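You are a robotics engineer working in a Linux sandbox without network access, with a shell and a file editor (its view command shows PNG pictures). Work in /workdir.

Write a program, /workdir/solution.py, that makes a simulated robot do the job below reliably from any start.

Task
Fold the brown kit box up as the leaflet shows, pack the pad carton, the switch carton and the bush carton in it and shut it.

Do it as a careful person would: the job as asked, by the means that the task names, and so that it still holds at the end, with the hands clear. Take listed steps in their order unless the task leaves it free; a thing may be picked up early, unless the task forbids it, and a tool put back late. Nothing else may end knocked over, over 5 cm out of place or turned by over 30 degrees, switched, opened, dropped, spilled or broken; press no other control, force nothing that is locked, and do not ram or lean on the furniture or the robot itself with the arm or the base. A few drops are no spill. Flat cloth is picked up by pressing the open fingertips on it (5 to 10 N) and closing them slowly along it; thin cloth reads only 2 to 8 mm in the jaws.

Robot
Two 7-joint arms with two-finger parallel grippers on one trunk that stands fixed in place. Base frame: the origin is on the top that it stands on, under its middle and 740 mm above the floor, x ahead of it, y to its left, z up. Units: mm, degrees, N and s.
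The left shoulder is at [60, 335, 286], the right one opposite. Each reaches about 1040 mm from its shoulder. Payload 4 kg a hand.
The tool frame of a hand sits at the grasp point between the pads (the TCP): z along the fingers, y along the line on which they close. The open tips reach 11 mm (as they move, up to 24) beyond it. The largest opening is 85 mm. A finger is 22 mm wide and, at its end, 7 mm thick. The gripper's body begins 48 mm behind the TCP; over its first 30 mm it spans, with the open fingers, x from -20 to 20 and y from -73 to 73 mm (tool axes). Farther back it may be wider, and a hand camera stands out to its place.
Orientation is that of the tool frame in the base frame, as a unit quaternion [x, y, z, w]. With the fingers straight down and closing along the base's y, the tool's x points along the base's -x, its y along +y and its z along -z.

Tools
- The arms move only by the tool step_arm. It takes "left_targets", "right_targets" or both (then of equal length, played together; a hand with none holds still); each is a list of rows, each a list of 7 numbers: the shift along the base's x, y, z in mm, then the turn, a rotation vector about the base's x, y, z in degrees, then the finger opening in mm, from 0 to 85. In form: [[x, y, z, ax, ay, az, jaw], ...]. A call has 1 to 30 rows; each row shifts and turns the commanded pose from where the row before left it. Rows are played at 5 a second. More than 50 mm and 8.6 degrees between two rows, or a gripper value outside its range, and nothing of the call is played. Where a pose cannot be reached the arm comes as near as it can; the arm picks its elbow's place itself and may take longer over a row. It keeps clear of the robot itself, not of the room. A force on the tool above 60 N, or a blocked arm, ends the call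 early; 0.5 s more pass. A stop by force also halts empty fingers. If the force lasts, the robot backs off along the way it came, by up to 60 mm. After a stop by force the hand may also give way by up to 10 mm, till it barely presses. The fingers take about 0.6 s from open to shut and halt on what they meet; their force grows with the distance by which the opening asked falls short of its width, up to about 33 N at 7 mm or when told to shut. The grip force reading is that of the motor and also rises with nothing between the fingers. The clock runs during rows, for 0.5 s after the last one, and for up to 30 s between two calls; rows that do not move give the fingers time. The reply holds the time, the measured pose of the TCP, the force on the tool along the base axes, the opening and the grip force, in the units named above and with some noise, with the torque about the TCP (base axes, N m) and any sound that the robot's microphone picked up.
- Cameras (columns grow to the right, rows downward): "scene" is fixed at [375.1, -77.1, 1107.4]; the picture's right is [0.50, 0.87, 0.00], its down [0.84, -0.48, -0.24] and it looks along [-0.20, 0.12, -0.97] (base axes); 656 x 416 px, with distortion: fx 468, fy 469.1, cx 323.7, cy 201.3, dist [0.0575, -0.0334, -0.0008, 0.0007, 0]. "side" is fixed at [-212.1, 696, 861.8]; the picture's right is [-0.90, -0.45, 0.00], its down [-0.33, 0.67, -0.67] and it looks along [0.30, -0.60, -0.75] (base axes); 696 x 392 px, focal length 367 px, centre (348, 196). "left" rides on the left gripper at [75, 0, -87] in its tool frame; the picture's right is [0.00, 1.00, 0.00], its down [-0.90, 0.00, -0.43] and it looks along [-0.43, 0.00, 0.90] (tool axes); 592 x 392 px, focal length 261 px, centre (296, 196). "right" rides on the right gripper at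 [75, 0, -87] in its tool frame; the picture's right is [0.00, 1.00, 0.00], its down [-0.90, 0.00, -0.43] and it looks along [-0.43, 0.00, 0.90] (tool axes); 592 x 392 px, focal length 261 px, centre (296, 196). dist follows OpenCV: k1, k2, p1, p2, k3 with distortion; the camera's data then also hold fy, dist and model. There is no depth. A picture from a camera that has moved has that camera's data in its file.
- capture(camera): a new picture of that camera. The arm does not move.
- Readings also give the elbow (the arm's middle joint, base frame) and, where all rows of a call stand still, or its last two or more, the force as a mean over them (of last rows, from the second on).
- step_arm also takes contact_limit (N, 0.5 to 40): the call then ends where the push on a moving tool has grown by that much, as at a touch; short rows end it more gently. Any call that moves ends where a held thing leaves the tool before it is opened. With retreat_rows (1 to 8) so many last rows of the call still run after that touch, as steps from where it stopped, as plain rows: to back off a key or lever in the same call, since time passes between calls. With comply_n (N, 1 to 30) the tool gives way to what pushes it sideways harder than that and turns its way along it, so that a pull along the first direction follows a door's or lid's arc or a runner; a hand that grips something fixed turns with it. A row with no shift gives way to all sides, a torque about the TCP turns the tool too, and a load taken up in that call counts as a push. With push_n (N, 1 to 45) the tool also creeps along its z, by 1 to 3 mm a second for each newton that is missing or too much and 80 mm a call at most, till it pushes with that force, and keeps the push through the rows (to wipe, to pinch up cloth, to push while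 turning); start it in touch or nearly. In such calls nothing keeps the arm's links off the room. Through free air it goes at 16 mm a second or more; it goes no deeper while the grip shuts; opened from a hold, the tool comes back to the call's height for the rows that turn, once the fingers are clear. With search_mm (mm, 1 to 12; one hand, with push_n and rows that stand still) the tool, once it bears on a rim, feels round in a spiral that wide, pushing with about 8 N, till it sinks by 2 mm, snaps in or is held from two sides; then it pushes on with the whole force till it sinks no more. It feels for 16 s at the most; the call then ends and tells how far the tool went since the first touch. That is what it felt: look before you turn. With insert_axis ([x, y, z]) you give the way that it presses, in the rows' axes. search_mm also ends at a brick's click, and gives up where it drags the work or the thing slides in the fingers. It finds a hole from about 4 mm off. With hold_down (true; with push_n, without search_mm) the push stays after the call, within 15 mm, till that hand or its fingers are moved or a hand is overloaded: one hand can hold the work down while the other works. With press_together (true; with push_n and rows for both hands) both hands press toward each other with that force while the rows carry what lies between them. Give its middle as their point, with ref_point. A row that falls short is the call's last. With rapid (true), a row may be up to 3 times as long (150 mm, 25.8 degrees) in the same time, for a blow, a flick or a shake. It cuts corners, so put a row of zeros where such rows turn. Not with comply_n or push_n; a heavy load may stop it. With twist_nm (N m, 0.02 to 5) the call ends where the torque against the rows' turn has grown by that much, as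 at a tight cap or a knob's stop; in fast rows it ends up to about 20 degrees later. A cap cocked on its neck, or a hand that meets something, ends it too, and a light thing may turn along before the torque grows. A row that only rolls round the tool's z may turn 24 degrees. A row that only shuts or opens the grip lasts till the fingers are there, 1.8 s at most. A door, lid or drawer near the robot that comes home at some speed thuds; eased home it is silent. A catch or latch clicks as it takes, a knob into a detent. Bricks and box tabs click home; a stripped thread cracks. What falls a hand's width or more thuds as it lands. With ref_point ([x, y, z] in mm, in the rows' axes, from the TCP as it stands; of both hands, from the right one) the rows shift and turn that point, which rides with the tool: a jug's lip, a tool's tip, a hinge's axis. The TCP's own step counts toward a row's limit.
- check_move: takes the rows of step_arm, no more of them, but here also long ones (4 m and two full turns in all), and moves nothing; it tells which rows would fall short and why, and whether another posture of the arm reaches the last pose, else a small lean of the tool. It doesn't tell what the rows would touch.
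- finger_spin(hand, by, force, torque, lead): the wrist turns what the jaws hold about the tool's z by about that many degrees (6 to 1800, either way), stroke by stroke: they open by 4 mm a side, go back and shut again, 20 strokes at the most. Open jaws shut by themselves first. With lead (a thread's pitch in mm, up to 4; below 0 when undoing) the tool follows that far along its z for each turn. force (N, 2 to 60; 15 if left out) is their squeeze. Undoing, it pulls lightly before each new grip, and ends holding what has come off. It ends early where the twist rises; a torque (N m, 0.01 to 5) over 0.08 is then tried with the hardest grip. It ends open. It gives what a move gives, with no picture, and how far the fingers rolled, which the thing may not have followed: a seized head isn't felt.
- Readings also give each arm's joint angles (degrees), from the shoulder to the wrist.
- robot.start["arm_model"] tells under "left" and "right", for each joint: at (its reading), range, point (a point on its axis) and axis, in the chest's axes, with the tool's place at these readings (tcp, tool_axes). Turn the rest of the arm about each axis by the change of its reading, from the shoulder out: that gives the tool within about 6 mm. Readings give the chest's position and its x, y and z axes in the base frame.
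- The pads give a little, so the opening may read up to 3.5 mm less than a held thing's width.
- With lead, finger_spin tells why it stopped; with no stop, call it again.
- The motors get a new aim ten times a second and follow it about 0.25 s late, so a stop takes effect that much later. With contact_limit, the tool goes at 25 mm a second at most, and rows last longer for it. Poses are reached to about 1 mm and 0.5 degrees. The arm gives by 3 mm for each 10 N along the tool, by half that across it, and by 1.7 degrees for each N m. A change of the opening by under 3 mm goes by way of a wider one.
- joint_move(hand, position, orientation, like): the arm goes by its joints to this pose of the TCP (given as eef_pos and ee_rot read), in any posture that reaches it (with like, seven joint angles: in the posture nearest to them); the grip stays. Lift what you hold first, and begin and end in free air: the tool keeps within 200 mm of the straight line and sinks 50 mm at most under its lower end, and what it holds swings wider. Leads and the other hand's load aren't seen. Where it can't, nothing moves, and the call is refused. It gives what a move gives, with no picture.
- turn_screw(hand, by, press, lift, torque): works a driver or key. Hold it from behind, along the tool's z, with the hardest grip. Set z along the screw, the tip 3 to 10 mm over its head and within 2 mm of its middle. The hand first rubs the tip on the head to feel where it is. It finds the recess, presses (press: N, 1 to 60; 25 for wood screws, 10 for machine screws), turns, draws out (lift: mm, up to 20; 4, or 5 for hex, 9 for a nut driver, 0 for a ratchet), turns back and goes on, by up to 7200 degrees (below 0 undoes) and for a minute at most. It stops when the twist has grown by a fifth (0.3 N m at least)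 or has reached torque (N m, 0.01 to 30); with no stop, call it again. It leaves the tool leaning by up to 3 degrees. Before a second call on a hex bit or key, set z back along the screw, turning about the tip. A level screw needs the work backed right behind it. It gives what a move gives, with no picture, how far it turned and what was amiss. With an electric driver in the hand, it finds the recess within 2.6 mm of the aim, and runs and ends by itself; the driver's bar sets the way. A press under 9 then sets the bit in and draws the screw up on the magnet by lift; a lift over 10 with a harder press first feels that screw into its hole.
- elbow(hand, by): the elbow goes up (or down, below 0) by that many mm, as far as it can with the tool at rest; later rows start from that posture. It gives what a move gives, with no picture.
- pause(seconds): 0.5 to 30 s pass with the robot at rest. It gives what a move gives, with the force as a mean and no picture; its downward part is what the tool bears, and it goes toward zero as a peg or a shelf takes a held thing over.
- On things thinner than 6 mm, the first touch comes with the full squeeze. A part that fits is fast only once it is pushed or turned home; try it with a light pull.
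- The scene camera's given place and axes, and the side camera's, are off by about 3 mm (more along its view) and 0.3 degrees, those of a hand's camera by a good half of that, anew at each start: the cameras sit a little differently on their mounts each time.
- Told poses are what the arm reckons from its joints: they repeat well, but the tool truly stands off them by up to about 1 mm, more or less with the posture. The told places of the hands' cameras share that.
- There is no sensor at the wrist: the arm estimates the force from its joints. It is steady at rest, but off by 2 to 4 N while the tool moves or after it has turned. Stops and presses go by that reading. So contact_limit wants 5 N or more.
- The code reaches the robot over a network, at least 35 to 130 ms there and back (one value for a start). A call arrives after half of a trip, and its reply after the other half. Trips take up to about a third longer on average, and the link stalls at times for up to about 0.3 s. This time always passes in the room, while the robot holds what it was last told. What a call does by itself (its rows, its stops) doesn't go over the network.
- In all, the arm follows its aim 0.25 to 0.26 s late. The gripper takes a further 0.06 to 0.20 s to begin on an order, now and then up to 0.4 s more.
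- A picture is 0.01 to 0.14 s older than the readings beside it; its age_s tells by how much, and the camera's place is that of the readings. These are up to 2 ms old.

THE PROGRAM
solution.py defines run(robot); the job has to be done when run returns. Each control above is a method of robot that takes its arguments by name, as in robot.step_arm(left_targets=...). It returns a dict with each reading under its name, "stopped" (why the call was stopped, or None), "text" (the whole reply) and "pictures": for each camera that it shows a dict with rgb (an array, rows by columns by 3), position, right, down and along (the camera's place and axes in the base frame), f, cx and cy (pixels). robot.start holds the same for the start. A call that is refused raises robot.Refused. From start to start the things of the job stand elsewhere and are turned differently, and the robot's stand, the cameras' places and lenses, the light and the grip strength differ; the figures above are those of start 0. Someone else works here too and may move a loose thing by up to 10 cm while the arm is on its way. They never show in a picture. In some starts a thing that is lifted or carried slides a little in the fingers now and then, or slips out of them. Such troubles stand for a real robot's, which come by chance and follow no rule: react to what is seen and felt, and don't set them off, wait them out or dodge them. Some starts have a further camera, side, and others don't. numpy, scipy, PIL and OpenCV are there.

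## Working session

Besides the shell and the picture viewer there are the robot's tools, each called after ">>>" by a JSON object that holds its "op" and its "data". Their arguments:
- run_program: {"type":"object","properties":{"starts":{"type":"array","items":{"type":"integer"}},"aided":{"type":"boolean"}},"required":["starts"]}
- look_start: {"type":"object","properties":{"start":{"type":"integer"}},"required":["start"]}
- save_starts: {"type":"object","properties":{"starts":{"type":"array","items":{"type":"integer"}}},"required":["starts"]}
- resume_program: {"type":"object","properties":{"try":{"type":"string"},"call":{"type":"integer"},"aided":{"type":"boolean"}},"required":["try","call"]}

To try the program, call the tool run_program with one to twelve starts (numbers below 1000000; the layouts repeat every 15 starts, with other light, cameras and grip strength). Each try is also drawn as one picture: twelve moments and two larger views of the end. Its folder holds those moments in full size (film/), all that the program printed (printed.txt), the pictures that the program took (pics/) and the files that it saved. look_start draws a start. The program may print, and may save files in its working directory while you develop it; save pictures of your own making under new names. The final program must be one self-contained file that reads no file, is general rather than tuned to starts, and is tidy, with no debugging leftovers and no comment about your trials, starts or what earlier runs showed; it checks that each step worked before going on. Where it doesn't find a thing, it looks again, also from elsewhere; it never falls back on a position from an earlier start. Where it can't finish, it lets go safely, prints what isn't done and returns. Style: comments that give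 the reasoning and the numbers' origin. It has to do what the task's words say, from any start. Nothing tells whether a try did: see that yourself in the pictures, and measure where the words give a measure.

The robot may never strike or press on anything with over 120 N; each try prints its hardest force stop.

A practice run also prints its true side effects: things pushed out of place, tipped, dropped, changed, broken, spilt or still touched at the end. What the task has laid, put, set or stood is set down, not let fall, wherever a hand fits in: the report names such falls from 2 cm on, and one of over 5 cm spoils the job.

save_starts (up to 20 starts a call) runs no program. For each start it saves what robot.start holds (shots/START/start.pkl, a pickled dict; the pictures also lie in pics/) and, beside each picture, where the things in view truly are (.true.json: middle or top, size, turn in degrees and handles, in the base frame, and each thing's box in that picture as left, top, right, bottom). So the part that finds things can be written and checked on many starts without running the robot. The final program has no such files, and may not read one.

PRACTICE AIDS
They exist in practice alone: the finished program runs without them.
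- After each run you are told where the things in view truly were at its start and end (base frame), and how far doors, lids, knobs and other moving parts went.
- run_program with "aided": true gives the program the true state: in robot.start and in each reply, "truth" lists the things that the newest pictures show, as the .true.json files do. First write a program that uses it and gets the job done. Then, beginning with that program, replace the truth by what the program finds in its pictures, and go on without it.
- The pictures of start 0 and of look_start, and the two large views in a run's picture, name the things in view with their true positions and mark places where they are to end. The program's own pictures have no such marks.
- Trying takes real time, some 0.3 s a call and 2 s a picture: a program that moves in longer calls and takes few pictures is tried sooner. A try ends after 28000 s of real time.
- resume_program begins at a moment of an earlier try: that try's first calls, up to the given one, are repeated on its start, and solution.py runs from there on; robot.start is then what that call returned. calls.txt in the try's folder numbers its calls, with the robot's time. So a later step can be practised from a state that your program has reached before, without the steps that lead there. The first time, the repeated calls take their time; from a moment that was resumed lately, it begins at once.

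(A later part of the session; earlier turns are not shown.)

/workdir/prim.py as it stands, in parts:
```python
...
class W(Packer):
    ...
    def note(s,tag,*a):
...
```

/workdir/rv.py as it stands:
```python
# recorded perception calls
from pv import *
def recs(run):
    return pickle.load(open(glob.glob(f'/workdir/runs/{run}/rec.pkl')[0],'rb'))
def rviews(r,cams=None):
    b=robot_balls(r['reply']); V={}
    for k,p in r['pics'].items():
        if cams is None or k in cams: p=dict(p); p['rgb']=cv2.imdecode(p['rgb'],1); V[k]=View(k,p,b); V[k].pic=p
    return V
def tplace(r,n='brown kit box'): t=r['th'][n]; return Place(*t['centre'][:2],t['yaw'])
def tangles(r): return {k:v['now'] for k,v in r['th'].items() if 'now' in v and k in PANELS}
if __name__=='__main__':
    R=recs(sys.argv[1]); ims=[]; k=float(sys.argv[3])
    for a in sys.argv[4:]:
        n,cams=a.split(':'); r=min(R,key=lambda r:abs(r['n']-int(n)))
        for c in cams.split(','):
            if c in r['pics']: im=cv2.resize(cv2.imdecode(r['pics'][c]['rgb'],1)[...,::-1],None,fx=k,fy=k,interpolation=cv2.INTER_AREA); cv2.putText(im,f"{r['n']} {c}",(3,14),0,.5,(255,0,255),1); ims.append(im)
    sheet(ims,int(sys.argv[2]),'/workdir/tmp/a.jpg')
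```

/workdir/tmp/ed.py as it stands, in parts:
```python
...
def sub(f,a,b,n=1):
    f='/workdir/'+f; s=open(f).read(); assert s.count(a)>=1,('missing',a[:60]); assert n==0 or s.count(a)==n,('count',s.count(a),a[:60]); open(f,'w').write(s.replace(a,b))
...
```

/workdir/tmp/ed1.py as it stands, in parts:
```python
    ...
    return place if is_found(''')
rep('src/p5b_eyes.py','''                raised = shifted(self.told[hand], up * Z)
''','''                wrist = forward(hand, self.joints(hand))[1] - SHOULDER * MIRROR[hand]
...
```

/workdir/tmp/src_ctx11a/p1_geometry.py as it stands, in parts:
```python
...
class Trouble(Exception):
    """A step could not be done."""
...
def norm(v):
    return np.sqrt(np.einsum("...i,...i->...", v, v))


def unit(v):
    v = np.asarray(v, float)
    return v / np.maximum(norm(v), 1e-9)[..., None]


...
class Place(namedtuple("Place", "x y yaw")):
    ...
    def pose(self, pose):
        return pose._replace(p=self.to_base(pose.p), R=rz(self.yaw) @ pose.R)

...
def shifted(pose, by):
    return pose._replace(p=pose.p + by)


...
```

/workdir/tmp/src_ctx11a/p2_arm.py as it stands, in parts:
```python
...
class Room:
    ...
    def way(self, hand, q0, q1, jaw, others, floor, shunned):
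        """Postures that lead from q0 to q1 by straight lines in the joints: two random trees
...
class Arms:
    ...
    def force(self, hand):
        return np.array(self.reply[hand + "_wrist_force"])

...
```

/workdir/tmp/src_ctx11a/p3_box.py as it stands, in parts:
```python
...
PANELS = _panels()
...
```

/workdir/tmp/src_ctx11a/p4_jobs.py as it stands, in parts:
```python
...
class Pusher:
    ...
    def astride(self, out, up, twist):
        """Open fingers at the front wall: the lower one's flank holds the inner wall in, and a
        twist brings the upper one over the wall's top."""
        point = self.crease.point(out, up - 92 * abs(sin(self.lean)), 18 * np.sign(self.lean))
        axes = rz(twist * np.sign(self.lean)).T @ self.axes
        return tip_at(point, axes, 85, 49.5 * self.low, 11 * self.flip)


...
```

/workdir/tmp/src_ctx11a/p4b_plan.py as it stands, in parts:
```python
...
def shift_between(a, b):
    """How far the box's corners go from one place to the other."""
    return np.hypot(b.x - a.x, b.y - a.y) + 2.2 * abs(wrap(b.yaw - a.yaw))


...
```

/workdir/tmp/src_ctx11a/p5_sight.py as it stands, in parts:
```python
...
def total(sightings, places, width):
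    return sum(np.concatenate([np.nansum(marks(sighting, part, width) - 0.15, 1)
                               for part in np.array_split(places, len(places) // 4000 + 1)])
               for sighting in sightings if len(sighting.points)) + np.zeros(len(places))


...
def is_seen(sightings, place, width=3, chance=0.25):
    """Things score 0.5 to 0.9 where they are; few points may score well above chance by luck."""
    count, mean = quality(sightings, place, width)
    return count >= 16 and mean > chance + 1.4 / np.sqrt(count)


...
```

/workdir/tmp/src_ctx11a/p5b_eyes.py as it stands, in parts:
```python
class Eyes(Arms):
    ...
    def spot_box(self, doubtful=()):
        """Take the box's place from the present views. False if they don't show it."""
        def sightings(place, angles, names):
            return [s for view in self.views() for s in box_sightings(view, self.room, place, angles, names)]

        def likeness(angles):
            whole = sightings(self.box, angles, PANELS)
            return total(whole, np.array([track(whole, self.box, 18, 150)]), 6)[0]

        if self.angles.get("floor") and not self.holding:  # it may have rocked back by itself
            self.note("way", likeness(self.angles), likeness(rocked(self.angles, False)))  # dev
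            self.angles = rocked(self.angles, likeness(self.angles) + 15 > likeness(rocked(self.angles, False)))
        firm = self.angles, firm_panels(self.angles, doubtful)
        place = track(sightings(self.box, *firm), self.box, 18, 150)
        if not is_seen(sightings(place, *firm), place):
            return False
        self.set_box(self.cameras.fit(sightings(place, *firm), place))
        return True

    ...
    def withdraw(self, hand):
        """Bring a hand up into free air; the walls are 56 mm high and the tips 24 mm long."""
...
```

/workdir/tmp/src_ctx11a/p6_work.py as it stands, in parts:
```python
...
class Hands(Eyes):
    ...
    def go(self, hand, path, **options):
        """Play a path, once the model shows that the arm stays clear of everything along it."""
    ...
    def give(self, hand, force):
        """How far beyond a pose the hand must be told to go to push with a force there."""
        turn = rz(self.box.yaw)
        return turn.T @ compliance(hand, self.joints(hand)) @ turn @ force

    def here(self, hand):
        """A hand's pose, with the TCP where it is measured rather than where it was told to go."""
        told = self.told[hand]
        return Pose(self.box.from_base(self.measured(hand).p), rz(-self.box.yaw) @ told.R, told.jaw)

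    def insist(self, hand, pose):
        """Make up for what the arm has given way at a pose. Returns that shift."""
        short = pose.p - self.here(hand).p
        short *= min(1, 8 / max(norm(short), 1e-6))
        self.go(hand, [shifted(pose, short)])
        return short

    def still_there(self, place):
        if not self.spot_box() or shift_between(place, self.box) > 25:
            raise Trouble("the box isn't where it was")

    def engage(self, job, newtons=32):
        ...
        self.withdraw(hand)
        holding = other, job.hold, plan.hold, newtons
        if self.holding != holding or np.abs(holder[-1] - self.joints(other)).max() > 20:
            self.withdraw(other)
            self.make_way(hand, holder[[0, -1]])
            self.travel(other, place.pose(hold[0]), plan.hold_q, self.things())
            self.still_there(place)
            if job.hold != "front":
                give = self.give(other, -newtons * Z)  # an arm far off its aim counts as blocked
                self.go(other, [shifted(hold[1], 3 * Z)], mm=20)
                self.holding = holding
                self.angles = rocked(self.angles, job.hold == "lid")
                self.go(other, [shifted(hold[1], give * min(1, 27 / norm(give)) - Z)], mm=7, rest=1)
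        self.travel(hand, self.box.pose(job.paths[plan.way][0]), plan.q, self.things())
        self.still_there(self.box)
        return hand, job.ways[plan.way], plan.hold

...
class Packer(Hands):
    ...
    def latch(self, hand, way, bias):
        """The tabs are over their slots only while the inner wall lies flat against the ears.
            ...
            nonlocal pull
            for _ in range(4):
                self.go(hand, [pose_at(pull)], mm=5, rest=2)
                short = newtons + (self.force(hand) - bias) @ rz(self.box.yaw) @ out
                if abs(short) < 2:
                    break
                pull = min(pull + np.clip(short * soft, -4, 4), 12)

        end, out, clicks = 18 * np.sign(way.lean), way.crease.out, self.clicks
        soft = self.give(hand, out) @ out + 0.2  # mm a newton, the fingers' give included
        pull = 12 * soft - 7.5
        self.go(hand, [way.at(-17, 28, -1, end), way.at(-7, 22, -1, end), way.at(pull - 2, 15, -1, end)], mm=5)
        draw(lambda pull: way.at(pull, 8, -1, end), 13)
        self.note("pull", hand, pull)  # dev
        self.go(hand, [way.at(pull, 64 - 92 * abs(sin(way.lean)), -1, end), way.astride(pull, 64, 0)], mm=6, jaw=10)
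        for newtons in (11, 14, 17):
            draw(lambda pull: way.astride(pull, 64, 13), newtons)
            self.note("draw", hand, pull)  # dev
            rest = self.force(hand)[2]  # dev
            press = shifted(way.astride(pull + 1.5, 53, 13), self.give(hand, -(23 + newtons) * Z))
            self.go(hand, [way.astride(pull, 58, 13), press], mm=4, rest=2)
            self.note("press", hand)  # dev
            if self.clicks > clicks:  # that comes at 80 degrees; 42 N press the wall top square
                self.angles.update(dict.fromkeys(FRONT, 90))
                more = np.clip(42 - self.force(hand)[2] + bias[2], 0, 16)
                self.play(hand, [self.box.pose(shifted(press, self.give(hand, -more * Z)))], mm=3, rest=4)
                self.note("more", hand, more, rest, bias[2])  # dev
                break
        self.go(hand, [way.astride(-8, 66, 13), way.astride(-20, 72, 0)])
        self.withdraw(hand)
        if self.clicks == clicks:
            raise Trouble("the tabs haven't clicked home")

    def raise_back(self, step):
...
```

```bash
cd /workdir && sed -n 280,318p src/p6_work.py; cat src/p2_arm.py
```

```text
        self.dropped.discard(name)
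        self.see_carton(name) if seen.flat else self.find_fallen(name, goal.p)

    def deliver(self, hand, way, end, box=None):
        """Take a held carton along a way and down till it stands. True if that is at the end pose,
        which may have been planned inside the box at some place."""
        low = [shifted(end, 32 * Z)] if box else []  # no pause high up, but just over the other cartons
        if not self.play(hand, way + low, mm=25, degrees=8, laden=True):
            return False
        if box and self.spot_box():  # only now is it seen from close by
            if shift_between(box, self.box) > 25:
                return False
            end = end._replace(p=self.box.to_base(box.from_base(end.p)))
        for limit in (6, 8):  # the force reading's own swings can end a first go
            above = self.told[hand].p[2] - end.p[2]
            if above > 7 and self.is_laden(hand):
                self.play(hand, [shifted(end, above * Z), shifted(end, -3 * Z)], laden=True, contact_limit=limit)
        self.note("put", hand, self.measured(hand).p[2] - end.p[2])  # dev
        # It may have slid down in the fingers; in the box it may also stand on another carton.
        return self.is_laden(hand) and self.measured(hand).p[2] < end.p[2] + (16 if box else 25)


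class Packer(Hands):
    """The leaflet's steps."""

    def lift_edge(self, hand, way, name, length):
        """Raise a flat panel by friction: the fingers stand on the bench, press on its edge
        towards the crease with 14 N, and carry the edge along its arc against the crease's
        200 N mm. Returns once the edge stays clear of the bench."""
        crease = way.crease
        for newtons in (14, 14, 17, 17):
            if self.angles.get(name, 0) > 9:
                return
            self.go(hand, [way.at(length + 8, 4)], mm=25)
            bias = self.force(hand)
            self.go(hand, [way.at(length + 8, -3.5), way.at(length - 2, -3.5)], mm=5)
            for _ in range(3):
                give = self.give(hand, -newtons * crease.out - 2 * Z) - crease.out
                self.go(hand, [shifted(self.here(hand), give)], rest=1)
# ---------------------------------------------------------------- the arms

# From robot.start["arm_model"] turned back to zero. The right arm is the left one's
# mirror image and has the same readings.
SHOULDER = np.array([60.0, 330.0, 285.7])
UPPER = np.array([0.0, 11.75, 420.76])
FORE = np.array([0.0, -12.9, 314.36])
WRIST_TO_TCP = 309.5
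LOW = np.array([-175.0, -126, -175, 12, -175, -117, -175])  # the elbow is kept from going straight
HIGH = np.array([175.0, 126, 175, 145, 175, 117, 175])
MIRROR = {"left": np.ones(3), "right": np.array([1.0, -1.0, 1.0])}

# Balls (x, y, z, radius; tool frame) that cover the hand, as measured in pictures:
# palm, body, wrist, the block behind, the camera and the wide housing over the camera.
HAND_BALLS = np.array([
    [0, 0, -68, 27], [0, 0, -108, 43], [0, 0, -150, 43], [0, 0, -200, 43], [0, 0, -255, 48],
    [-42, 0, -93, 25], [80, 0, -98, 24], [58, 26, -150, 28], [58, -26, -150, 28]], float)
ARM_RADII = np.array([52.0, 52, 52, 54, 62, 50, 48, 46, 56])
RADII = np.r_[ARM_RADII, HAND_BALLS[:, 3], [13, 13, 21, 21, 20, 20]]
TIPS = slice(18, 20)
Options = namedtuple("Options", "path q merit")

# The robot's fixed parts as rods (end, end, radius), as measured in pictures: the two
# arms' columns, and the camera post's foot, plate, pole and head (whichever way it's turned).
STAND = [((60, 330, 0), (60, 330, 290), 54), ((60, -330, 0), (60, -330, 290), 54),
         ((0, 0, 0), (0, 0, 35), 50), ((-110, 16, 88), (50, 16, 88), 21),
         ((-110, -16, 88), (50, -16, 88), 21), ((-10, 0, 100), (-185, 0, 865), 24),
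         ((-175, 0, 860), (-155, 0, 845), 95)]


def forward(hand, q):
    """Elbow, wrist, TCP and tool axes at joint angles q (any number of postures)."""
    q, m = np.asarray(q, float), MIRROR[hand]
    a = rz(-q[..., 0]) @ ry(q[..., 1])
    b = a @ rz(q[..., 2]) @ ry(q[..., 3])
    tool = b @ rz(q[..., 4]) @ ry(q[..., 5]) @ rz(q[..., 6] + 180)
    elbow = SHOULDER + a @ UPPER
    wrist = elbow + b @ FORE
    return elbow * m, wrist * m, (wrist + WRIST_TO_TCP * tool[..., 2]) * m, tool * m * m[:, None]


def postures(hand, p, axes, swivels):
    """Joint angles (..., posture, joint) for any number of poses, with the elbow swung out of
    the upright by each of some angles and the wrist bent either way. A pose out of reach gets
    an elbow that is past its range."""
    m, swivel = MIRROR[hand], np.asarray(swivels, float)[:, None]
    tool = (axes * m * m[:, None])[..., None, :, :]
    aim = wrist = p[..., None, :] * m - WRIST_TO_TCP * tool[..., 2] - SHOULDER
    for _ in range(3):  # the links' small sideways offsets are taken up by iterating
        line, d = unit(aim), np.clip(norm(aim), 110, 735)[..., None]
        side = unit(np.cross(Z, line))
        along = (UPPER[2] ** 2 - FORE[2] ** 2 + d * d) / (2 * d)
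        elbow = along * line + np.sqrt(UPPER[2] ** 2 - along ** 2) * (
            cos(swivel) * np.cross(line, side) + sin(swivel) * side)
        q1, q2 = -atan2(elbow[..., 1], elbow[..., 0]), acos(elbow[..., 2] / UPPER[2])
        a = rz(-q1) @ ry(q2)
        fore = np.einsum("...ji,...j->...i", a, line * d - elbow)
        q3, q4 = atan2(fore[..., 1], fore[..., 0]), acos(fore[..., 2] / FORE[2])
        b = a @ rz(q3) @ ry(q4)
        aim = wrist - UPPER[1] * a[..., 1] - FORE[1] * b[..., 1]
    c = np.swapaxes(b, -1, -2) @ tool * [-1, -1, 1]
    return np.concatenate([np.stack(
        [q1, q2, q3, q4, atan2(way * c[..., 1, 2], way * c[..., 0, 2]), way * acos(c[..., 2, 2]),
         atan2(way * c[..., 2, 1], -way * c[..., 2, 0])], -1) for way in (1, -1)], -2)


def compliance(hand, q):
    """How far the TCP gives (mm) for each newton: the 0.3 mm of the robot's description, and
    more at full stretch, where the four large joints yield (1100 N m a radian, as measured)."""
    levers = (forward(hand, q + 0.01 * np.eye(7)[:4])[2] - forward(hand, q)[2]) / np.radians(0.01)
    return 0.3 * np.eye(3) + levers.T @ levers / 1100e3


def joint_room(q):
    """Degrees left to the nearest end of a joint's range. The folded elbow's count double:
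    that limit is one of distance alone."""
    return np.minimum(q - LOW, (HIGH - q) * [1, 1, 1, 2, 1, 1, 1]).min(-1)


def swing(q0, q1):
    """How far apart two postures are; a roll of the hand counts for little."""
    return np.abs((q1 - q0) * [1, 1, 1, 1, 1, 1, 0.4]).max(-1)


def follow(hand, q, path):
    """The joint angles (pose, posture, joint) that step_arm takes along a path from each of
    the postures q: it moves the joints as little as it can. Also each posture's worst miss."""
    m, q = MIRROR[hand], np.array(q, float)
    trace, miss = [], np.zeros(len(q))
    for pose in path:
        tool = pose.R * m * m[:, None]
        aim = pose.p * m - WRIST_TO_TCP * tool[:, 2]
        for _ in range(3):
            frames = [rz(-q[:, 0])]
            for k, turn in enumerate((ry, rz, ry, rz, ry, rz), 1):
                frames.append(frames[-1] @ turn(q[:, k]))
            axes = np.stack([f[..., 1 if k % 2 else 2] for k, f in enumerate(frames)], 1)
            axes[:, 0] *= -1
            fore = frames[3] @ FORE
            arm = frames[1] @ UPPER + fore
            levers = np.stack([arm, arm, fore, fore, 0 * arm, 0 * arm, 0 * arm], 1)
            jacobian = np.concatenate([np.cross(axes, levers) / 300, axes], 2)
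            d = tool @ np.swapaxes(frames[6] * [-1, -1, 1], 1, 2)
            twist = np.stack([d[:, 2, 1] - d[:, 1, 2], d[:, 0, 2] - d[:, 2, 0],
                              d[:, 1, 0] - d[:, 0, 1]], 1) / 2
            error = np.concatenate([(aim - SHOULDER - arm) / 300, twist], 1)
            square = np.swapaxes(jacobian, 1, 2) @ jacobian + 1e-3 * np.eye(6)
            q = q + np.degrees((jacobian @ np.linalg.solve(square, error[..., None]))[..., 0])
        miss = np.maximum(miss, 300 * norm(error))
        trace.append(q)
    return np.array(trace), miss


def hand_balls(p, axes, jaw):
    """The middles of the balls that cover a hand; the last six are tips and knuckles."""
    jaw = np.asarray(jaw, float)
    fingers = [np.stack([0 * jaw, way * y, z], -1)
               for y, z in ((jaw / 2 + 4, reach(jaw) - 14), (jaw / 2 + 16, reach(jaw) - 48),
                            (46 + jaw / 6, -62 - jaw / 5)) for way in (1, -1)]
    fixed = np.broadcast_to(HAND_BALLS[:, :3], jaw.shape + (len(HAND_BALLS), 3))
    local = np.concatenate([fixed, np.stack(fingers, -2)], -2)
    return local @ np.swapaxes(axes, -1, -2) + p[..., None, :]


def arm_balls(hand, q, jaw):
    """The middles of the balls (RADII) that cover an arm and its hand."""
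    elbow, wrist, p, axes = forward(hand, q)
    shoulder = SHOULDER * MIRROR[hand]
    links = [shoulder + (elbow - shoulder) * t for t in (0.2, 0.4, 0.6, 0.8, 1.0)]
    links += [elbow + (wrist - elbow) * t for t in (0.25, 0.5, 0.75, 1.0)]
    return np.concatenate([np.stack(links, -2), hand_balls(p, axes, jaw)], -2)


def to_rod(points, a, b):
    d, w = np.subtract(b, a, dtype=float), points - a
    t = np.clip(np.einsum("...i,...i->...", w, d) / norm(d) ** 2, 0, 1)
    return norm(w - t[..., None] * d)


def to_stand(points):
    return np.min([to_rod(points, a, b) - r for a, b, r in STAND], 0)


def to_balls(points, middles, radii):
    """Each point's distance from the nearest of some balls."""
    return (cdist(points.reshape(-1, 3), middles) - radii).min(-1).reshape(points.shape[:-1])


def hand_gap(pose, dots):
    """The least gap between some dots and a hand without its fingers' last 38 mm. The fingers'
    links form a wedge, 39 mm thick, that widens by 32 mm a side at once and then up to 62."""
    local = (dots - pose.p) @ pose.R
    x, y, z = np.abs(local[:, 0]), np.abs(local[:, 1]) - pose.jaw / 2, local[:, 2] - reach(pose.jaw)
    wedge = np.max([x - 19.5, z + 38, 0.47 * (y - 15) + 0.88 * (z + 38), 0.78 * (y - 32) + 0.62 * (z + 47),
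                    y - 62 + pose.jaw / 3, -z - 120], 0)
    return np.minimum(wedge, to_balls(local, HAND_BALLS[:, :3], HAND_BALLS[:, 3])).min(initial=500)


def finger_gap(pose, dots):
    x, y, z = np.abs((dots - pose.p) @ pose.R - (reach(pose.jaw) - 20) * Z).T
    return np.max([x - 11, np.abs(y - pose.jaw / 2 - 6.5) - 6.5, z - 20], 0).min()


BENCH = (1200.0, 750.0)


def block(place, faces):
    """A convex block as rows of outward normal and offset, from a normal and a point a face."""
    return np.array([[*n, n @ place.to_base(point)]
                     for normal, point in faces for n in [rz(place.yaw) @ unit(normal)]])


class Room:
    """What the arms keep clear of: the bench, the wall along its back, the leaflet's wedge of
    420 by 193 by 265 mm, and the robot's own stand."""

    def __init__(self, bench, leaflet):
        self.bench = bench
        self.barred = []  # hands and postures to which no way was found
        self.chance = np.random.default_rng(0)
        self.blocks = [block(bench, [(-Y, BENCH[1] / 2 * Y)]), block(leaflet, [
            (X, 212 * X), (-X, -212 * X), (Z, 268 * Z), (rx(62) @ Z, -3 * Y), (rx(8) @ Y, 196 * Y)])]

    def inside(self, points):
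        """How far points lie inside the bench's edge."""
        return (np.array(BENCH) / 2 - np.abs(self.bench.from_base(points)[..., :2])).min(-1)

    def places(self, step, yaws):
        places = grid(*(np.arange(-size / 2, size / 2, step) for size in BENCH), yaws)
        return self.bench.to_base(places) + self.bench.yaw * Z

    def gaps(self, points, stand=True):
        gap = to_stand(points) if stand else np.inf
        for faces in self.blocks:
            gap = np.minimum(gap, (points @ faces[:, :3].T - faces[:, 3]).max(-1))
        return gap

    def clearance(self, hand, q, jaw, others=(), floor=None):
        """The least gap between an arm and the room, itself and other sets of balls. Without
        a floor to stay over, the fingers may touch the bench and the hand come close to it."""
        balls = arm_balls(hand, q, jaw)
        gap = self.gaps(balls)
        gap[..., :2] = 500  # the upper arm grows out of its column
        upper = to_rod(balls[..., 9:, :], SHOULDER * MIRROR[hand], balls[..., 4:5, :]) - 50
        gap[..., 9:] = np.minimum(gap[..., 9:], upper)
        if floor is None:
            height = balls[..., 2] + 20
            height[..., TIPS] = 500
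        else:
            height = balls[..., 2] - floor
        gap = np.minimum(gap, height)
        for middles, radii in others:
            gap = np.minimum(gap, to_balls(balls, middles, radii))
        return (gap - RADII).min(-1)

    def merit(self, hand, q, jaw, others=()):
        """How good a run of postures (step, ..., joint) is: below 0 it can't be played, at 1
        there is ample room both in the joints and round the arm."""
        leap = np.abs(np.diff(q, axis=0, prepend=q[:1])).max((0, -1))
        room = np.minimum(joint_room(q), np.abs(q[..., 5]))  # a straight wrist makes the elbow swing
        merit = np.minimum((room.min(0) - 3) / 17, np.minimum((100 - leap) / 40, 1))
        fit = merit > 0
        if fit.any():
            jaw = np.broadcast_to(jaw, q.shape[:-1])
            gap = self.clearance(hand, q[:, fit], jaw[:, fit], others).min(0)
            merit[fit] = np.minimum(merit[fit], (gap - 6) / 34)
        return merit

    def options(self, hand, paths, others=(), swivels=(-35, 0, 35)):
        """The ways in which an arm could play any of some paths (a Pose of arrays: step, path),
        reckoned with the elbow's swing held fixed: each one's path, postures and merit."""
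        span = norm(paths.p - WRIST_TO_TCP * paths.R[..., 2] - SHOULDER * MIRROR[hand])
        near = np.nonzero((span.min(0) > 240) & (span.max(0) < 730))[0]
        q = postures(hand, paths.p[:, near], paths.R[:, near], swivels)
        merit = self.merit(hand, q, paths.jaw[:, near, None], others)
        for barred in (posture for which, posture in self.barred[-3:] if which == hand):
            merit[np.abs(q[0] - barred)[..., :6].max(-1) < 40] = 0
        path, posture = np.nonzero(merit > 0)
        return Options(near[path], q[:, path, posture], merit[path, posture])

    def rehearse(self, hand, q, path, others=()):
        """The postures that an arm will really go through along a path, and their merit."""
        path = filled(path)
        trace, miss = follow(hand, [q], path)
        merit = self.merit(hand, trace, np.array([[pose.jaw] for pose in path]), others)
        leap = np.abs(np.diff(trace, axis=0, prepend=trace[:1])).max()
        return trace[:, 0], min(merit[0], 2 - miss[0], (40 - leap) / 20)

    def way(self, hand, q0, q1, jaw, others, floor, shunned):
        """Postures that lead from q0 to q1 by straight lines in the joints: two random trees
        are grown till they meet, and the result is cut short. None if there is no way."""
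        ends, wanted = np.array([q0, q1]), 35  # mm; 25 still cover the errors of the room's model
        end_gaps = self.clearance(hand, ends, jaw, others, floor)
        shunned = [(q, min(25, np.abs(ends - q)[:, :4].max(1).min() - 1)) for q in shunned]

        def advance(a, b):
            """The posture b, or one a little short of what bars the way to it."""
            line = np.linspace(a, b, int(swing(a, b) / 2.5) + 2)
            near_end = end_gaps - 2 + 0.6 * swing(line[:, None], ends)  # an end may have less room itself
            free = self.clearance(hand, line, jaw, others, floor) >= np.minimum(wanted, near_end.min(1))
            for q, radius in shunned:
                free &= np.abs(line - q)[:, :4].max(1) > radius
            return b if free.all() else line[max(free.argmin() - 3, 0)]

        def grow(tree, aim):
            k = int(norm((np.array([branch[-1] for branch in tree]) - aim) * weight).argmin())
            new = advance(tree[k][-1], aim)
            if new is aim or swing(tree[k][-1], new) > 5:
                tree.append(tree[k] + [new])
                return new
            return None

        def cut_short(way):
            way = [way[0]] + [q for a, b in zip(way, way[1:]) for q in ((a + b) / 2, b)]
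            short, k = way[:1], 0
            while k < len(way) - 1:
                k = next(j for j in range(len(way) - 1, k, -1) if j == k + 1 or advance(way[k], way[j]) is way[j])
                short.append(way[k])
            return short

        if (self.gaps(arm_balls(hand, q1, jaw), stand=False) < RADII - 20).any():
            return None
        if advance(q0, q1) is q1:
            return [q0, q1]
        weight = np.array([1, 1.5, 1, 1.2, 0.6, 0.8, 0.3])
        chance, trees = self.chance, ([[q0]], [[q1]])
        for n in range(4000):
            wanted = 25 if n > 1500 else wanted
            aim = q0 + (q1 - q0) * chance.random(7) + chance.normal(0, min(15 + n / 20, 55), 7)
            aim[[1, 3]] *= chance.uniform((-0.6, 0.3), 1.0)  # the free space is overhead
            aim[[1, 3]] = np.maximum(aim[[1, 3]], (-27, 30))  # beyond that joint_move balks
            new = grow(trees[n % 2], np.clip(aim, LOW + 8, HIGH - 8))
            if new is not None and grow(trees[1 - n % 2], new) is new:
                return cut_short(cut_short(trees[1][-1] + trees[0][-1][-2::-1])[::-1])
        return None


class Arms:
    """Moves the robot, and keeps track of the poses that it has been told."""

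    def __init__(self, robot):
        self.robot, self.room, self.clicks = robot, None, 0
        self.reply = robot.pause(seconds=0.5)
        self.told = {hand: self.measured(hand) for hand in HANDS}

    def measured(self, hand):
        return Pose(np.array(self.reply[hand + "_eef_pos"]),
                    Rotation.from_quat(self.reply[hand + "_ee_rot"]).as_matrix(),
                    float(np.clip(self.reply[hand + "_width"], 0, 85)))

    def joints(self, hand):
        return np.array(self.reply[hand + "_joint angles"])

    def force(self, hand):
        return np.array(self.reply[hand + "_wrist_force"])

    def balls(self, hand):
        return arm_balls(hand, self.joints(hand), self.told[hand].jaw), RADII

    def wait(self, seconds):
        self.reply = self.robot.pause(seconds=seconds)

    def resync(self, hand):
        self.told[hand] = self.measured(hand)._replace(jaw=self.told[hand].jaw)

    def play(self, hand, path, mm=10.0, degrees=5.0, jaw=12.0, rest=0, laden=False, **options):
        """Take a hand through some poses, by at most so much a row. True if it got to the
        end, False if it was stopped or a pose was out of its reach."""
        poses = [p for a, b in zip([self.told[hand]] + path, path)
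                 for p in between(a, b, mm, degrees, jaw)] + [path[-1]] * rest
        while poses:
            poses = between(self.told[hand], poses[0], 45, 8) + poses[1:]
            batch, poses = poses[:30], poses[30:]
            rows = [[*(b.p - a.p).tolist(), *turn_between(a.R, b.R).tolist(),
                     float(np.clip(b.jaw, 0, 85))] for a, b in zip([self.told[hand]] + batch, batch)]
            self.reply = self.robot.step_arm(**{hand + "_targets": rows}, **options)
            self.told[hand], text = batch[-1], self.reply["text"]
            self.clicks += sum(heard.count("click") for heard in re.findall("heard:.*", text))
            if self.reply["stopped"] or "out of reach" in text:
                row = re.search(r"stopped in row (\d+)", text)
                done = min(int(row.group(1)), len(batch)) if row else len(batch)
                self.told[hand] = batch[done - 1]
                self.resync(hand)
                if laden or "left the tool" not in text:
                    return False
                poses = batch[done - 1:] + poses  # card that was only pressed on is reported too
        return True

    def travel(self, hand, pose, q, things, floor=25.0):
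        """Go through free air to a pose in the posture q, clear of some sets of balls."""
        others = [self.balls(OTHER[hand])] + list(things)
        if self.told[hand].jaw > pose.jaw + 20:
            self.play(hand, [self.told[hand]._replace(jaw=pose.jaw)], jaw=30)
        jaw = self.told[hand].jaw
        shunned = []
        for _ in range(4):
            way = self.room.way(hand, self.joints(hand), q, jaw, others, floor, shunned)
            if way is None:
                break
            # joint_move picks its own way; over short hops that is the straight one.
            hops = [hop for a, b in zip(way, way[1:]) if swing(a, b) > 1
                    for hop in np.linspace(a, b, int(swing(a, b) / 45) + 2)[1:]]
            shunned.append(next((hop for hop in hops if not self.hop(hand, hop)), None))
            if shunned[-1] is None:
                if norm(self.told[hand].p - pose.p) > 0.5 or abs(jaw - pose.jaw) > 0.5:
                    self.play(hand, [pose], jaw=30)
                return
        raise Blocked(hand, q)

    def hop(self, hand, q):
        """True if the arm got to a posture."""
        _, _, p, axes = forward(hand, q)
        try:
            self.reply = self.robot.joint_move(
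                hand=hand, position=p.tolist(), like=q.tolist(),
                orientation=Rotation.from_matrix(axes).as_quat().tolist())
        except self.robot.Refused:
            self.note("refused", hand, q)  # dev
            now = self.joints(hand)
            return swing(now, q) > 24 and self.hop(hand, (now + q) / 2) and self.hop(hand, q)
        self.note("hop", hand, q)  # dev
        self.told[hand] = Pose(p, axes, self.told[hand].jaw)
        if self.reply["stopped"]:
            self.resync(hand)
            raise Trouble("the %s arm was stopped on its way" % hand)
        return swing(self.joints(hand), q) < 30
```

```bash
cd /workdir && cat tmp/jump.py; cat ed.py; cat mm; ls tries 2>/dev/null | tail -5; ls
```

```text
# replays recorded spot_box calls after which the box estimate moved by over 9 mm (or was unseen)
from rv import *
from multiprocessing import Pool
exec(''.join(l for l in open('e.py') if l.startswith('ROOMS')))
def f(run):
    R=recs(run); n=int(run.split('start')[1]); room=Room(*map(Place._make,ROOMS[n%15][1])); out=[]
    for r,nx in zip(R,R[1:]):
        if r['kind']!='box' or shift_between(Place(*r['box']),Place(*nx['box']))<9: continue
        part,state,casts=r['cal']; V=[v.correct(state[part[k]],casts[k]) for k,v in rviews(r,part).items()]; a=r['angles']
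        o=[]
        for p in (Place(*r['box']),Place(*nx['box'])):
            W=[s for v in V for s in box_sightings(v,room,p,a)]; F=[s for v in V for s in box_sightings(v,room,p,a,firm_panels(a))]
            o.append((total(W,np.array([p]),5)[0],*quality(F,p,3)))
        out.append('#%d d%.0f W%.0f>%.0f F%d/%.2f>%d/%.2f'%(r['n'],shift_between(Place(*r['box']),Place(*nx['box'])),o[0][0],o[1][0],*o[0][1:],*o[1][1:]))
    print(n,' | '.join(out).replace('0.','.'),flush=True)
if __name__=='__main__':
    for d in sorted(glob.glob('runs/%s*'%sys.argv[1])): f(d[5:])
import sys
def sub(f,a,b,n=1):
    f='/workdir/'+f; s=open(f).read(); assert s.count(a)>=1,('missing',a[:60]); assert n==0 or s.count(a)==n,('count',s.count(a),a[:60]); open(f,'w').write(s.replace(a,b))
def between(f,a,b,new):
    f='/workdir/'+f; s=open(f).read(); i=s.index(a); j=s.index(b,i) if b else len(s); open(f,'w').write(s[:i]+new+s[j:])
#!/bin/bash
# mock runs on two cores
cd /workdir; export OMP_NUM_THREADS=1
printf '%s\n' "$@" | xargs -P2 -I{} sh -c 'timeout 900 python3 mock.py {} > tmp/m_{}.txt 2>&1'
for i in "$@"; do cat tmp/m_$i.txt; done
an
build
cp
drop.py
e.py
ed.py
ends.py
f
final
kin.py
l2
lay.py
lg
maps.py
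mm
mock.py
ov.py
packed.py
pics
prim.py
pv.py
py
runs
rv.py
sh
shots
sim.py
solution.py
src
start0
t1.py
t2.py
t3.py
tmp
vis.py
```

```bash
cd /workdir && cat > tmp/fix12.py <<'EOF'
from ed import *
f='src/p6_work.py'
sub(f,'''        bias = self.force(hand)
        self.go(hand, path, mm=9)
        self.note("over", hand)  # dev
        self.latch(hand, way, bias)
        self.angles.update(step.result)
''','''        bias, self.clicks = self.force(hand), 0
        try:
            self.go(hand, path, mm=9)
            self.note("over", hand)  # dev
            self.latch(hand, way, bias)
        except Trouble:
            if not self.clicks:  # once the tabs are home, a stop no longer matters
                raise
        self.withdraw(hand)
        if not self.clicks:
            raise Trouble("the tabs haven't clicked home")
        self.angles.update(step.result)
''')
sub(f,'''        end, out, clicks = 18 * np.sign(way.lean), way.crease.out, self.clicks
''','''        end, out = 18 * np.sign(way.lean), way.crease.out
''')
sub(f,'''            press = shifted(way.astride(pull + 1.5, 53, 13), self.give(hand, -(23 + newtons) * Z))
            self.go(hand, [way.astride(pull, 58, 13), press], mm=4, rest=2)
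            self.note("press", hand)  # dev
            if self.clicks > clicks:  # that comes at 80 degrees; 42 N press the wall top square
''','''            press = shifted(way.astride(pull + 1.5, 53, 13), capped(self.give(hand, -(23 + newtons) * Z), 38))
            self.go(hand, [way.astride(pull, 58, 13), press], mm=4, rest=2)
            self.note("press", hand)  # dev
            if self.clicks:  # they come at 80 degrees; 42 N press the wall top square
''')
sub(f,'''        self.go(hand, [way.astride(-8, 66, 13), way.astride(-20, 72, 0)])
        self.withdraw(hand)
        if self.clicks == clicks:
            raise Trouble("the tabs haven't clicked home")
''','''        self.go(hand, [way.astride(-8, 66, 13), way.astride(-20, 72, 0)])
''')
sub(f,'''        short = pose.p - self.here(hand).p
        short *= min(1, 8 / max(norm(short), 1e-6))
''','''        short = capped(pose.p - self.here(hand).p, 8)
''')
sub(f,'''                give = self.give(other, -newtons * Z)  # an arm far off its aim counts as blocked
''','''                give = capped(self.give(other, -newtons * Z), 27)  # an arm far off its aim counts as blocked
''')
sub(f,'''shifted(hold[1], give * min(1, 27 / norm(give)) - Z)''','''shifted(hold[1], give - Z)''')
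sub(f,'''        if not self.spot_box() or shift_between(place, self.box) > 25:
''','''        """A box that a hand holds down may well be hidden by the arms."""
        if not (self.spot_box() or self.holding) or shift_between(place, self.box) > 25:
''')
f='src/p5b_eyes.py'
sub(f,'''        def likeness(angles):
            whole = sightings(self.box, angles, PANELS)
''','''        def support(place):
            return total(sightings(place, self.angles, PANELS), np.array([place]), 5)[0]

        def likeness(angles):
            whole = sightings(self.box, angles, PANELS)
''')
sub(f,'''        if not is_seen(sightings(place, *firm), place):
''','''        if shift_between(place, self.box) > 8 and support(place) < support(self.box):
            place = self.box  # with the firm panels mostly hidden, a leap has to suit the loose ones too
        if not is_seen(sightings(place, *firm), place):
''')
EOF
./py tmp/fix12.py; grep -n "def unit" -A6 src/p1_geometry.py; grep -n "class Trouble" -A22 src/p*.py; sed -n 1,40p src/p1_geometry.py; grep -n "def total" -A16 src/p5_sight.py
```

```text
99:def unit(v):
100-    v = np.asarray(v, float)
101-    return v / np.maximum(norm(v), 1e-9)[..., None]
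102-
103-
104-def turn_between(r0, r1):
105-    return Rotation.from_matrix(r1 @ r0.T).as_rotvec(degrees=True)
src/p1_geometry.py:33:class Trouble(Exception):
src/p1_geometry.py-34-    """A step could not be done."""
src/p1_geometry.py-35-
src/p1_geometry.py-36-
src/p1_geometry.py-37-class Unreachable(Trouble):
src/p1_geometry.py-38-    """The arms can't do a thing where it lies."""
src/p1_geometry.py-39-
src/p1_geometry.py-40-
src/p1_geometry.py-41-class Blocked(Trouble):
src/p1_geometry.py-42-    """An arm finds no way to a posture."""
src/p1_geometry.py-43-
src/p1_geometry.py-44-    def __init__(self, hand, q):
src/p1_geometry.py-45-        super().__init__("the %s arm finds no free way" % hand)
src/p1_geometry.py-46-        self.goal = hand, q
src/p1_geometry.py-47-
src/p1_geometry.py-48-
src/p1_geometry.py-49-def _turn(degrees, i, j):
src/p1_geometry.py-50-    a = np.radians(degrees)
src/p1_geometry.py-51-    m = np.zeros(np.shape(a) + (3, 3))
src/p1_geometry.py-52-    m[..., 3 - i - j, 3 - i - j] = 1
src/p1_geometry.py-53-    m[..., i, i] = m[..., j, j] = np.cos(a)
src/p1_geometry.py-54-    m[..., j, i] = np.sin(a)
src/p1_geometry.py-55-    m[..., i, j] = -m[..., j, i]
"""Folds the kit box as its leaflet shows, packs the three cartons in it and shuts it.

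The box is kept as a model of panels and creases, which is fitted to the cameras' pictures before
and after every step. One hand holds the box down while the other bends a crease so far past its
angle that the card springs back to it. Which arm does what, and how the hands lean, is worked out
from a model of the arms and the room; where no way is found, the box is slid to a better place.
A step that fails, or finds a thing moved or dropped, is begun again from a fresh look.

Units are mm, degrees, N and s.
"""
import contextlib
import copy
import functools
import itertools
import re
from collections import namedtuple

import cv2
import numpy as np
from scipy.sparse.csgraph import dijkstra
from scipy.spatial import cKDTree
from scipy.spatial.distance import cdist
from scipy.spatial.transform import Rotation

# ---------------------------------------------------------------- geometry

X, Y, Z = np.eye(3)
HANDS = ("left", "right")
OTHER = {"left": "right", "right": "left"}
Pose = namedtuple("Pose", "p R jaw")  # a hand: TCP, tool axes as columns, opening


class Trouble(Exception):
    """A step could not be done."""


class Unreachable(Trouble):
    """The arms can't do a thing where it lies."""


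120:def total(sightings, places, width):
121-    return sum(np.concatenate([np.nansum(marks(sighting, part, width) - 0.15, 1)
122-                               for part in np.array_split(places, len(places) // 4000 + 1)])
123-               for sighting in sightings if len(sighting.points)) + np.zeros(len(places))
124-
125-
126-def settle(sightings, place, first, last, lever):
127-    """Climb to the best place nearby, in steps that halve from first to last (mm)."""
128-    around = np.array(list(itertools.product((0, -1, 1), repeat=3))) * [1, 1, np.degrees(1 / lever)]
129-    place, step = np.array(place, float), first
130-    while step >= last:
131-        for _ in range(6):
132-            k = np.argmax(total(sightings, place + step * around, 1.5 * step))
133-            place += step * around[k]
134-            if k == 0:
135-                break
136-        step /= 2
```

```bash
cd /workdir && ./py - <<'EOF'
from ed import *
sub('src/p1_geometry.py','''def turn_between(r0, r1):''','''def capped(v, length):
    return unit(v) * min(norm(v), length)


def turn_between(r0, r1):''')
EOF
ls runs | tail -14; for d in runs/063*; do echo $d; grep -n -E "^ *[0-9.]* *(press|more)|blocked|click" $d/printed.txt | cut -c1-200 | head -5; done | head -60
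```

```text
060_start165
060_start168
063_start150
063_start6001
063_start6002
063_start6003
063_start6005
063_start6007
063_start6008
063_start6009
063_start6010
063_start6012
063_start6014
063_start6015
runs/063_start150
runs/063_start6001
runs/063_start6002
runs/063_start6003
runs/063_start6005
runs/063_start6007
runs/063_start6008
runs/063_start6009
runs/063_start6010
runs/063_start6012
runs/063_start6014
9:Trying again, as the tabs haven't clicked home.
runs/063_start6015
```

```bash
cd /workdir && ls runs/063_start6014 | head; cat lg; for d in runs/063*; do echo $d; grep -h -E "press|more" $d/log.txt 2>/dev/null | cut -c1-220 | head -3; done
```

```text
calls.txt
film
film.png
log.txt
pics
printed.txt
rec.pkl
solution.py
#!/bin/bash
for d in $(ls -d /workdir/runs/* | tail -${1:-1} | head -${2:-99}); do echo "== ${d##*/}"; sed 's/, /,/g' $d/log.txt; echo; done
runs/063_start150
#255 t475 frwa [212, 68, -179] l0 h86 1.0 g14 | over F[3,6,5] | pull 4 F[1,17,4] | draw 8 F[0,15,2] {#291 k, click } | press F[-3,20,38] | more 5 2 1 F[-4,21,40] (box [-4, 6, 2] )
runs/063_start6001
#186 t320 frwa [374, 429, 70] l8 h55 0.6 g16 | over F[1,0,4] | pull 9 F[0,13,4] | draw 12 F[2,9,-1] {#221 k, click } | press F[5,11,34] | more 8 -1 0 F[4,9,41] (box [12, -7, -3] )
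runs/063_start6002
#164 t315 frwa [207, -45, -4] r8 h44 0.9 g18 | over F[2,1,4] | pull 4 F[0,15,4] | draw 5 F[3,12,-4] {#197 k, click } | press F[3,17,34] | more 7 -4 -1 F[4,17,39]
runs/063_start6003
#235 t380 frwa [398, 453, 140] l2 h86 1.0 g16 | over F[1,1,4] | pull 4 F[2,12,5] | draw 6 F[-1,10,-2] {#267 k, click } | press F[-2,15,38] | more 5 -2 0 F[-3,15,42] (box [2, 6, 2] )
runs/063_start6005
#196 t346 frwa [381, 515, 148] l2 h11 0.9 g16 | over F[0,0,5] | pull 9 F[0,14,5] | draw 11 F[-2,12,-1] {#228 k, click } | press F[-5,14,36] | more 7 -1 1 F[-5,16,42] (box [3, 8, 1] )
runs/063_start6007
#112 t192 frwa [302, 339, 154] l2 h83 1.0 g16 | over F[-3,-1,5] | pull 2 F[-2,13,7] | draw 4 F[-3,11,-4] {#145 k, click } | press F[-8,14,36] | more 6 -4 -1 F[-8,14,40] (box [2, 6, 2] )
runs/063_start6008
#143 t255 frwa [227, 162, -19] r8 h44 1.0 g16 | over F[1,-2,2] | pull 5 F[-1,11,5] | draw 5 F[1,9,-3] {#176 k, click } | press F[3,9,32] | more 10 -3 0 F[2,9,40]
runs/063_start6009
#145 t256 frwa [229, 160, -19] r8 h44 1.0 g18 | over F[0,0,-1] | pull 6 F[0,13,-2] | draw 6 F[0,11,-8] {#178 k, click } | press F[1,12,27] | more 11 -8 -4 F[0,13,35]
runs/063_start6010
#260 t504 frwa [226, -95, 4] r8 h44 1.0 g18 | over F[0,1,5] | pull 4 F[-1,14,2] | draw 6 F[0,13,-1] {#293 k, click } | press F[4,18,37] | more 6 -1 1 F[4,17,41] (box [-2, -6, -2] )
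runs/063_start6012
#156 t274 frwa [270, 177, 1] r6 h44 1.0 g14 | over F[2,0,3] | pull 4 F[4,12,2] | draw 4 F[3,10,-4] {#184 k, click } | press F[5,11,30] | more 10 -4 -2 F[6,11,38] (box [-4, -6, -2] )
runs/063_start6014
#421 t784 frwa [376, 405, 67] l8 h55 0.6 | over F[0,2,2] | pull 1 F[2,12,6] | draw 1 F[0,10,-2] | press F[4,12,36] | draw 12 F[1,4,2] | press F[1,4,34] | draw 12 F[0,2,0] | press F[-1,2,36]
runs/063_start6015
#259 t504 frwa [227, -92, 3] r20 h44 0.8 g16 | over F[2,-2,8] | pull 4 F[2,12,7] | draw 6 F[3,12,2] {#297 k, click } | press F[7,15,41] | more 4 2 3 F[7,14,43] (box [0, -6, -1] )
```

```bash
cd /workdir && grep -n -E "frwa|click" runs/063_start6014/log.txt | cut -c1-420 | head -3; grep -n -B1 -A1 "blocked" runs/063_start6014/calls.txt | cut -c1-250 | head -8
```

```text
7:#168 t277 frwa [360, 425, 63] r4 h44 0.8 g16 | over F[-2,-3,7] | pull 12 F[-3,11,8] | draw 12 F[-4,11,0] {#201 k, click row 15 (right hand): the arm was blocked; the commanded pos }
9:#206 t339 frwa [359, 415, 63] r26 h44 0.8 | over F[-3,-2,4] | pull 9 F[-1,13,11] | draw 5 F[-2,8,1] {#227 row 15 (right hand): the arm was blocked; the commanded pos }
11:#232 t376 frwa [361, 414, 63] r26 h44 0.8 | over F[0,-2,3] | pull 9 F[0,12,10] | draw 9 F[-4,12,0] {#252 row 15 (right hand): the arm was blocked; the commanded pos }
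```

```bash
cd /workdir && ./py - <<'EOF'
from ed import *
f='src/p6_work.py'
sub(f,'''        for newtons in (11, 14, 17):
''','''        for newtons, most in ((11, 38), (14, 44), (17, 50)):  # some 50 mm off its aim, an arm counts as blocked
''')
sub(f,'''-(23 + newtons) * Z), 38))''','''-(23 + newtons) * Z), most))''')
EOF
sed -n '/def roll_over/,/def raise_back/p' src/p6_work.py | grep -v '# dev$'; ./build prim.py e.py >/dev/null; head -30 mock.py; timeout 500 ./mm 14 7 | cut -c1-300 | tail -12
```

```text
    def roll_over(self, step):
        """Raise the front wall and roll its inner half over the ears."""
        hand, way, _ = self.engage(roll_job(self.angles, step.name, step.top))
        path, end = roll_path(way), 18 * np.sign(way.lean)
        if self.angles.get("front wall", 0) < 20:
            edge = Pusher(Crease("wall top", {}), way.along, way.lean, way.flip)
            self.lift_edge(hand, edge, "inner wall", 60.9 if way.along else 57.9)  # on a tab, or between them
            self.go(hand, [way.at(124, 4, along=end)], mm=20)
        else:
            self.go(hand, [way.at(85, 85, along=end), way.at(85, 45, along=end)], mm=20)
            path = path[6:]
        self.angles.update(zip(FRONT, (50, 25, 75)))  # where it springs back to unless it latches
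        bias, self.clicks = self.force(hand), 0
        try:
            self.go(hand, path, mm=9)
            self.latch(hand, way, bias)
        except Trouble:
            if not self.clicks:  # once the tabs are home, a stop no longer matters
                raise
        self.withdraw(hand)
        if not self.clicks:
            raise Trouble("the tabs haven't clicked home")
        self.angles.update(step.result)

    def latch(self, hand, way, bias):
        """The tabs are over their slots only while the inner wall lies flat against the ears.
        The lower finger draws it there with 12 N, twice what the creases take and well short
        of what drags the box, and the upper finger presses the wall top down."""
        def draw(pose_at, newtons):
            nonlocal pull
            for _ in range(4):
                self.go(hand, [pose_at(pull)], mm=5, rest=2)
                short = newtons + (self.force(hand) - bias) @ rz(self.box.yaw) @ out
                if abs(short) < 2:
                    break
                pull = min(pull + np.clip(short * soft, -4, 4), 12)

        end, out = 18 * np.sign(way.lean), way.crease.out
        soft = self.give(hand, out) @ out + 0.2  # mm a newton, the fingers' give included
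        pull = 12 * soft - 7.5
        self.go(hand, [way.at(-17, 28, -1, end), way.at(-7, 22, -1, end), way.at(pull - 2, 15, -1, end)], mm=5)
        draw(lambda pull: way.at(pull, 8, -1, end), 13)
        self.go(hand, [way.at(pull, 64 - 92 * abs(sin(way.lean)), -1, end), way.astride(pull, 64, 0)], mm=6, jaw=10)
        for newtons, most in ((11, 38), (14, 44), (17, 50)):  # some 50 mm off its aim, an arm counts as blocked
            draw(lambda pull: way.astride(pull, 64, 13), newtons)
            press = shifted(way.astride(pull + 1.5, 53, 13), capped(self.give(hand, -(23 + newtons) * Z), most))
            self.go(hand, [way.astride(pull, 58, 13), press], mm=4, rest=2)
            if self.clicks:  # they come at 80 degrees; 42 N press the wall top square
                self.angles.update(dict.fromkeys(FRONT, 90))
                more = np.clip(42 - self.force(hand)[2] + bias[2], 0, 16)
                self.play(hand, [self.box.pose(shifted(press, self.give(hand, -more * Z)))], mm=3, rest=4)
                break
        self.go(hand, [way.astride(-8, 66, 13), way.astride(-20, 72, 0)])

    def raise_back(self, step):
# offline kinematic run of the whole logic with ideal perception
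from pv import *
ROOMS=json.load(open('/workdir/tmp/rooms.json'))
class Fake:
    class Refused(Exception): pass
    def __init__(s,i):
        s.rng=np.random.default_rng(i); A=(0,2,8,9,10,12,13); j=i if i<15 else s.rng.choice([k for k in STARTS if (k%15 in A)==(i%15 in A)])
        s.start=pickle.load(open(f'/workdir/shots/{j}/start.pkl','rb')); s.q={h:np.array(s.start[h+'_joint angles']) for h in HANDS}
        s.jaw={h:85. for h in HANDS}; s.t=0; s.calls=0; s.room=Room(*map(Place._make,ROOMS[str(i%15)]+s.rng.normal(0,[[3,3,.3],[5,5,2]])*(i>14))); s.warn=[]; s.tag=''
    def rep(s):
        s.calls+=1; r={'time_s':s.t,'stopped':None,'text':''}
        for h in HANDS:
            _,_,p,R=forward(h,s.q[h]); r.update({h+'_eef_pos':p,h+'_ee_rot':Rotation.from_matrix(R).as_quat(),h+'_width':s.jaw[h],h+'_joint angles':s.q[h],h+'_wrist_force':np.zeros(3)})
        return r
    def check(s,h,tr,kind,miss=0):
        o=[(arm_balls(OTHER[h],s.q[OTHER[h]],s.jaw[OTHER[h]]),RADII)]
        g=s.room.clearance(h,tr,np.full(len(tr),s.jaw[h])).min(); g2=s.room.clearance(h,tr,np.full(len(tr),s.jaw[h]),o).min(); j=joint_room(tr).min()
        if g2<3 or j<2 or miss>2:
            import traceback; fr=[f for f in traceback.extract_stack() if 'src/' in f.filename and f.name not in('go','play','hop','travel')][-1]
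            s.warn.append(f'{fr.name}:{fr.lineno} {kind} room{g:.0f} arm{g2:.0f} j{j:.0f} miss{miss:.0f} q6 {np.abs(tr[:,5]).min():.0f}')
    def pause(s,seconds): s.t+=seconds; return s.rep()
    def step_arm(s,left_targets=None,right_targets=None,**k):
        h='left' if left_targets else 'right'; rows=left_targets or right_targets; assert len(rows)<=30
        _,_,p,R=forward(h,s.q[h]); P=[]
        for r in rows:
            assert norm(np.array(r[:3]))<=50 and norm(np.array(r[3:6]))<=8.6,r
            p=p+r[:3]; R=about(r[3:6],1)@R; P.append(Pose(p,R,r[6]))
        tr,miss=follow(h,[s.q[h]],P+P[-1:]*2); s.q[h]=tr[-1,0]; s.jaw[h]=rows[-1][6]; s.t+=.2*len(rows)+.65; s.check(h,tr[:,0],'rows',miss[0])
        return s.rep()
    def joint_move(s,hand,position,orientation,like):
14 L14 . M512,378,465  pad bush..... M328,341,395  switch.......... M299,376,374 .[668s cpu103]339 calls 243 MB
7 L7 ...... M322,356,400 .... switch...... M294,378,386 .[615s cpu58]309 calls 241 MB
```

```bash
cd /workdir && ./final && cp -r src tmp/src_ctx12a && cp solution.py tmp/final_064.py && grep -n "note(\|# dev" solution.py | head; python3 -m pyflakes solution.py 2>&1 | head; awk 'length>120' solution.py | wc -l; df -h /workdir | tail -1
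```

```text
2542 solution.py
python3.13: No module named pyflakes
0
/dev/vda        252G   19G   63G  23% /
```

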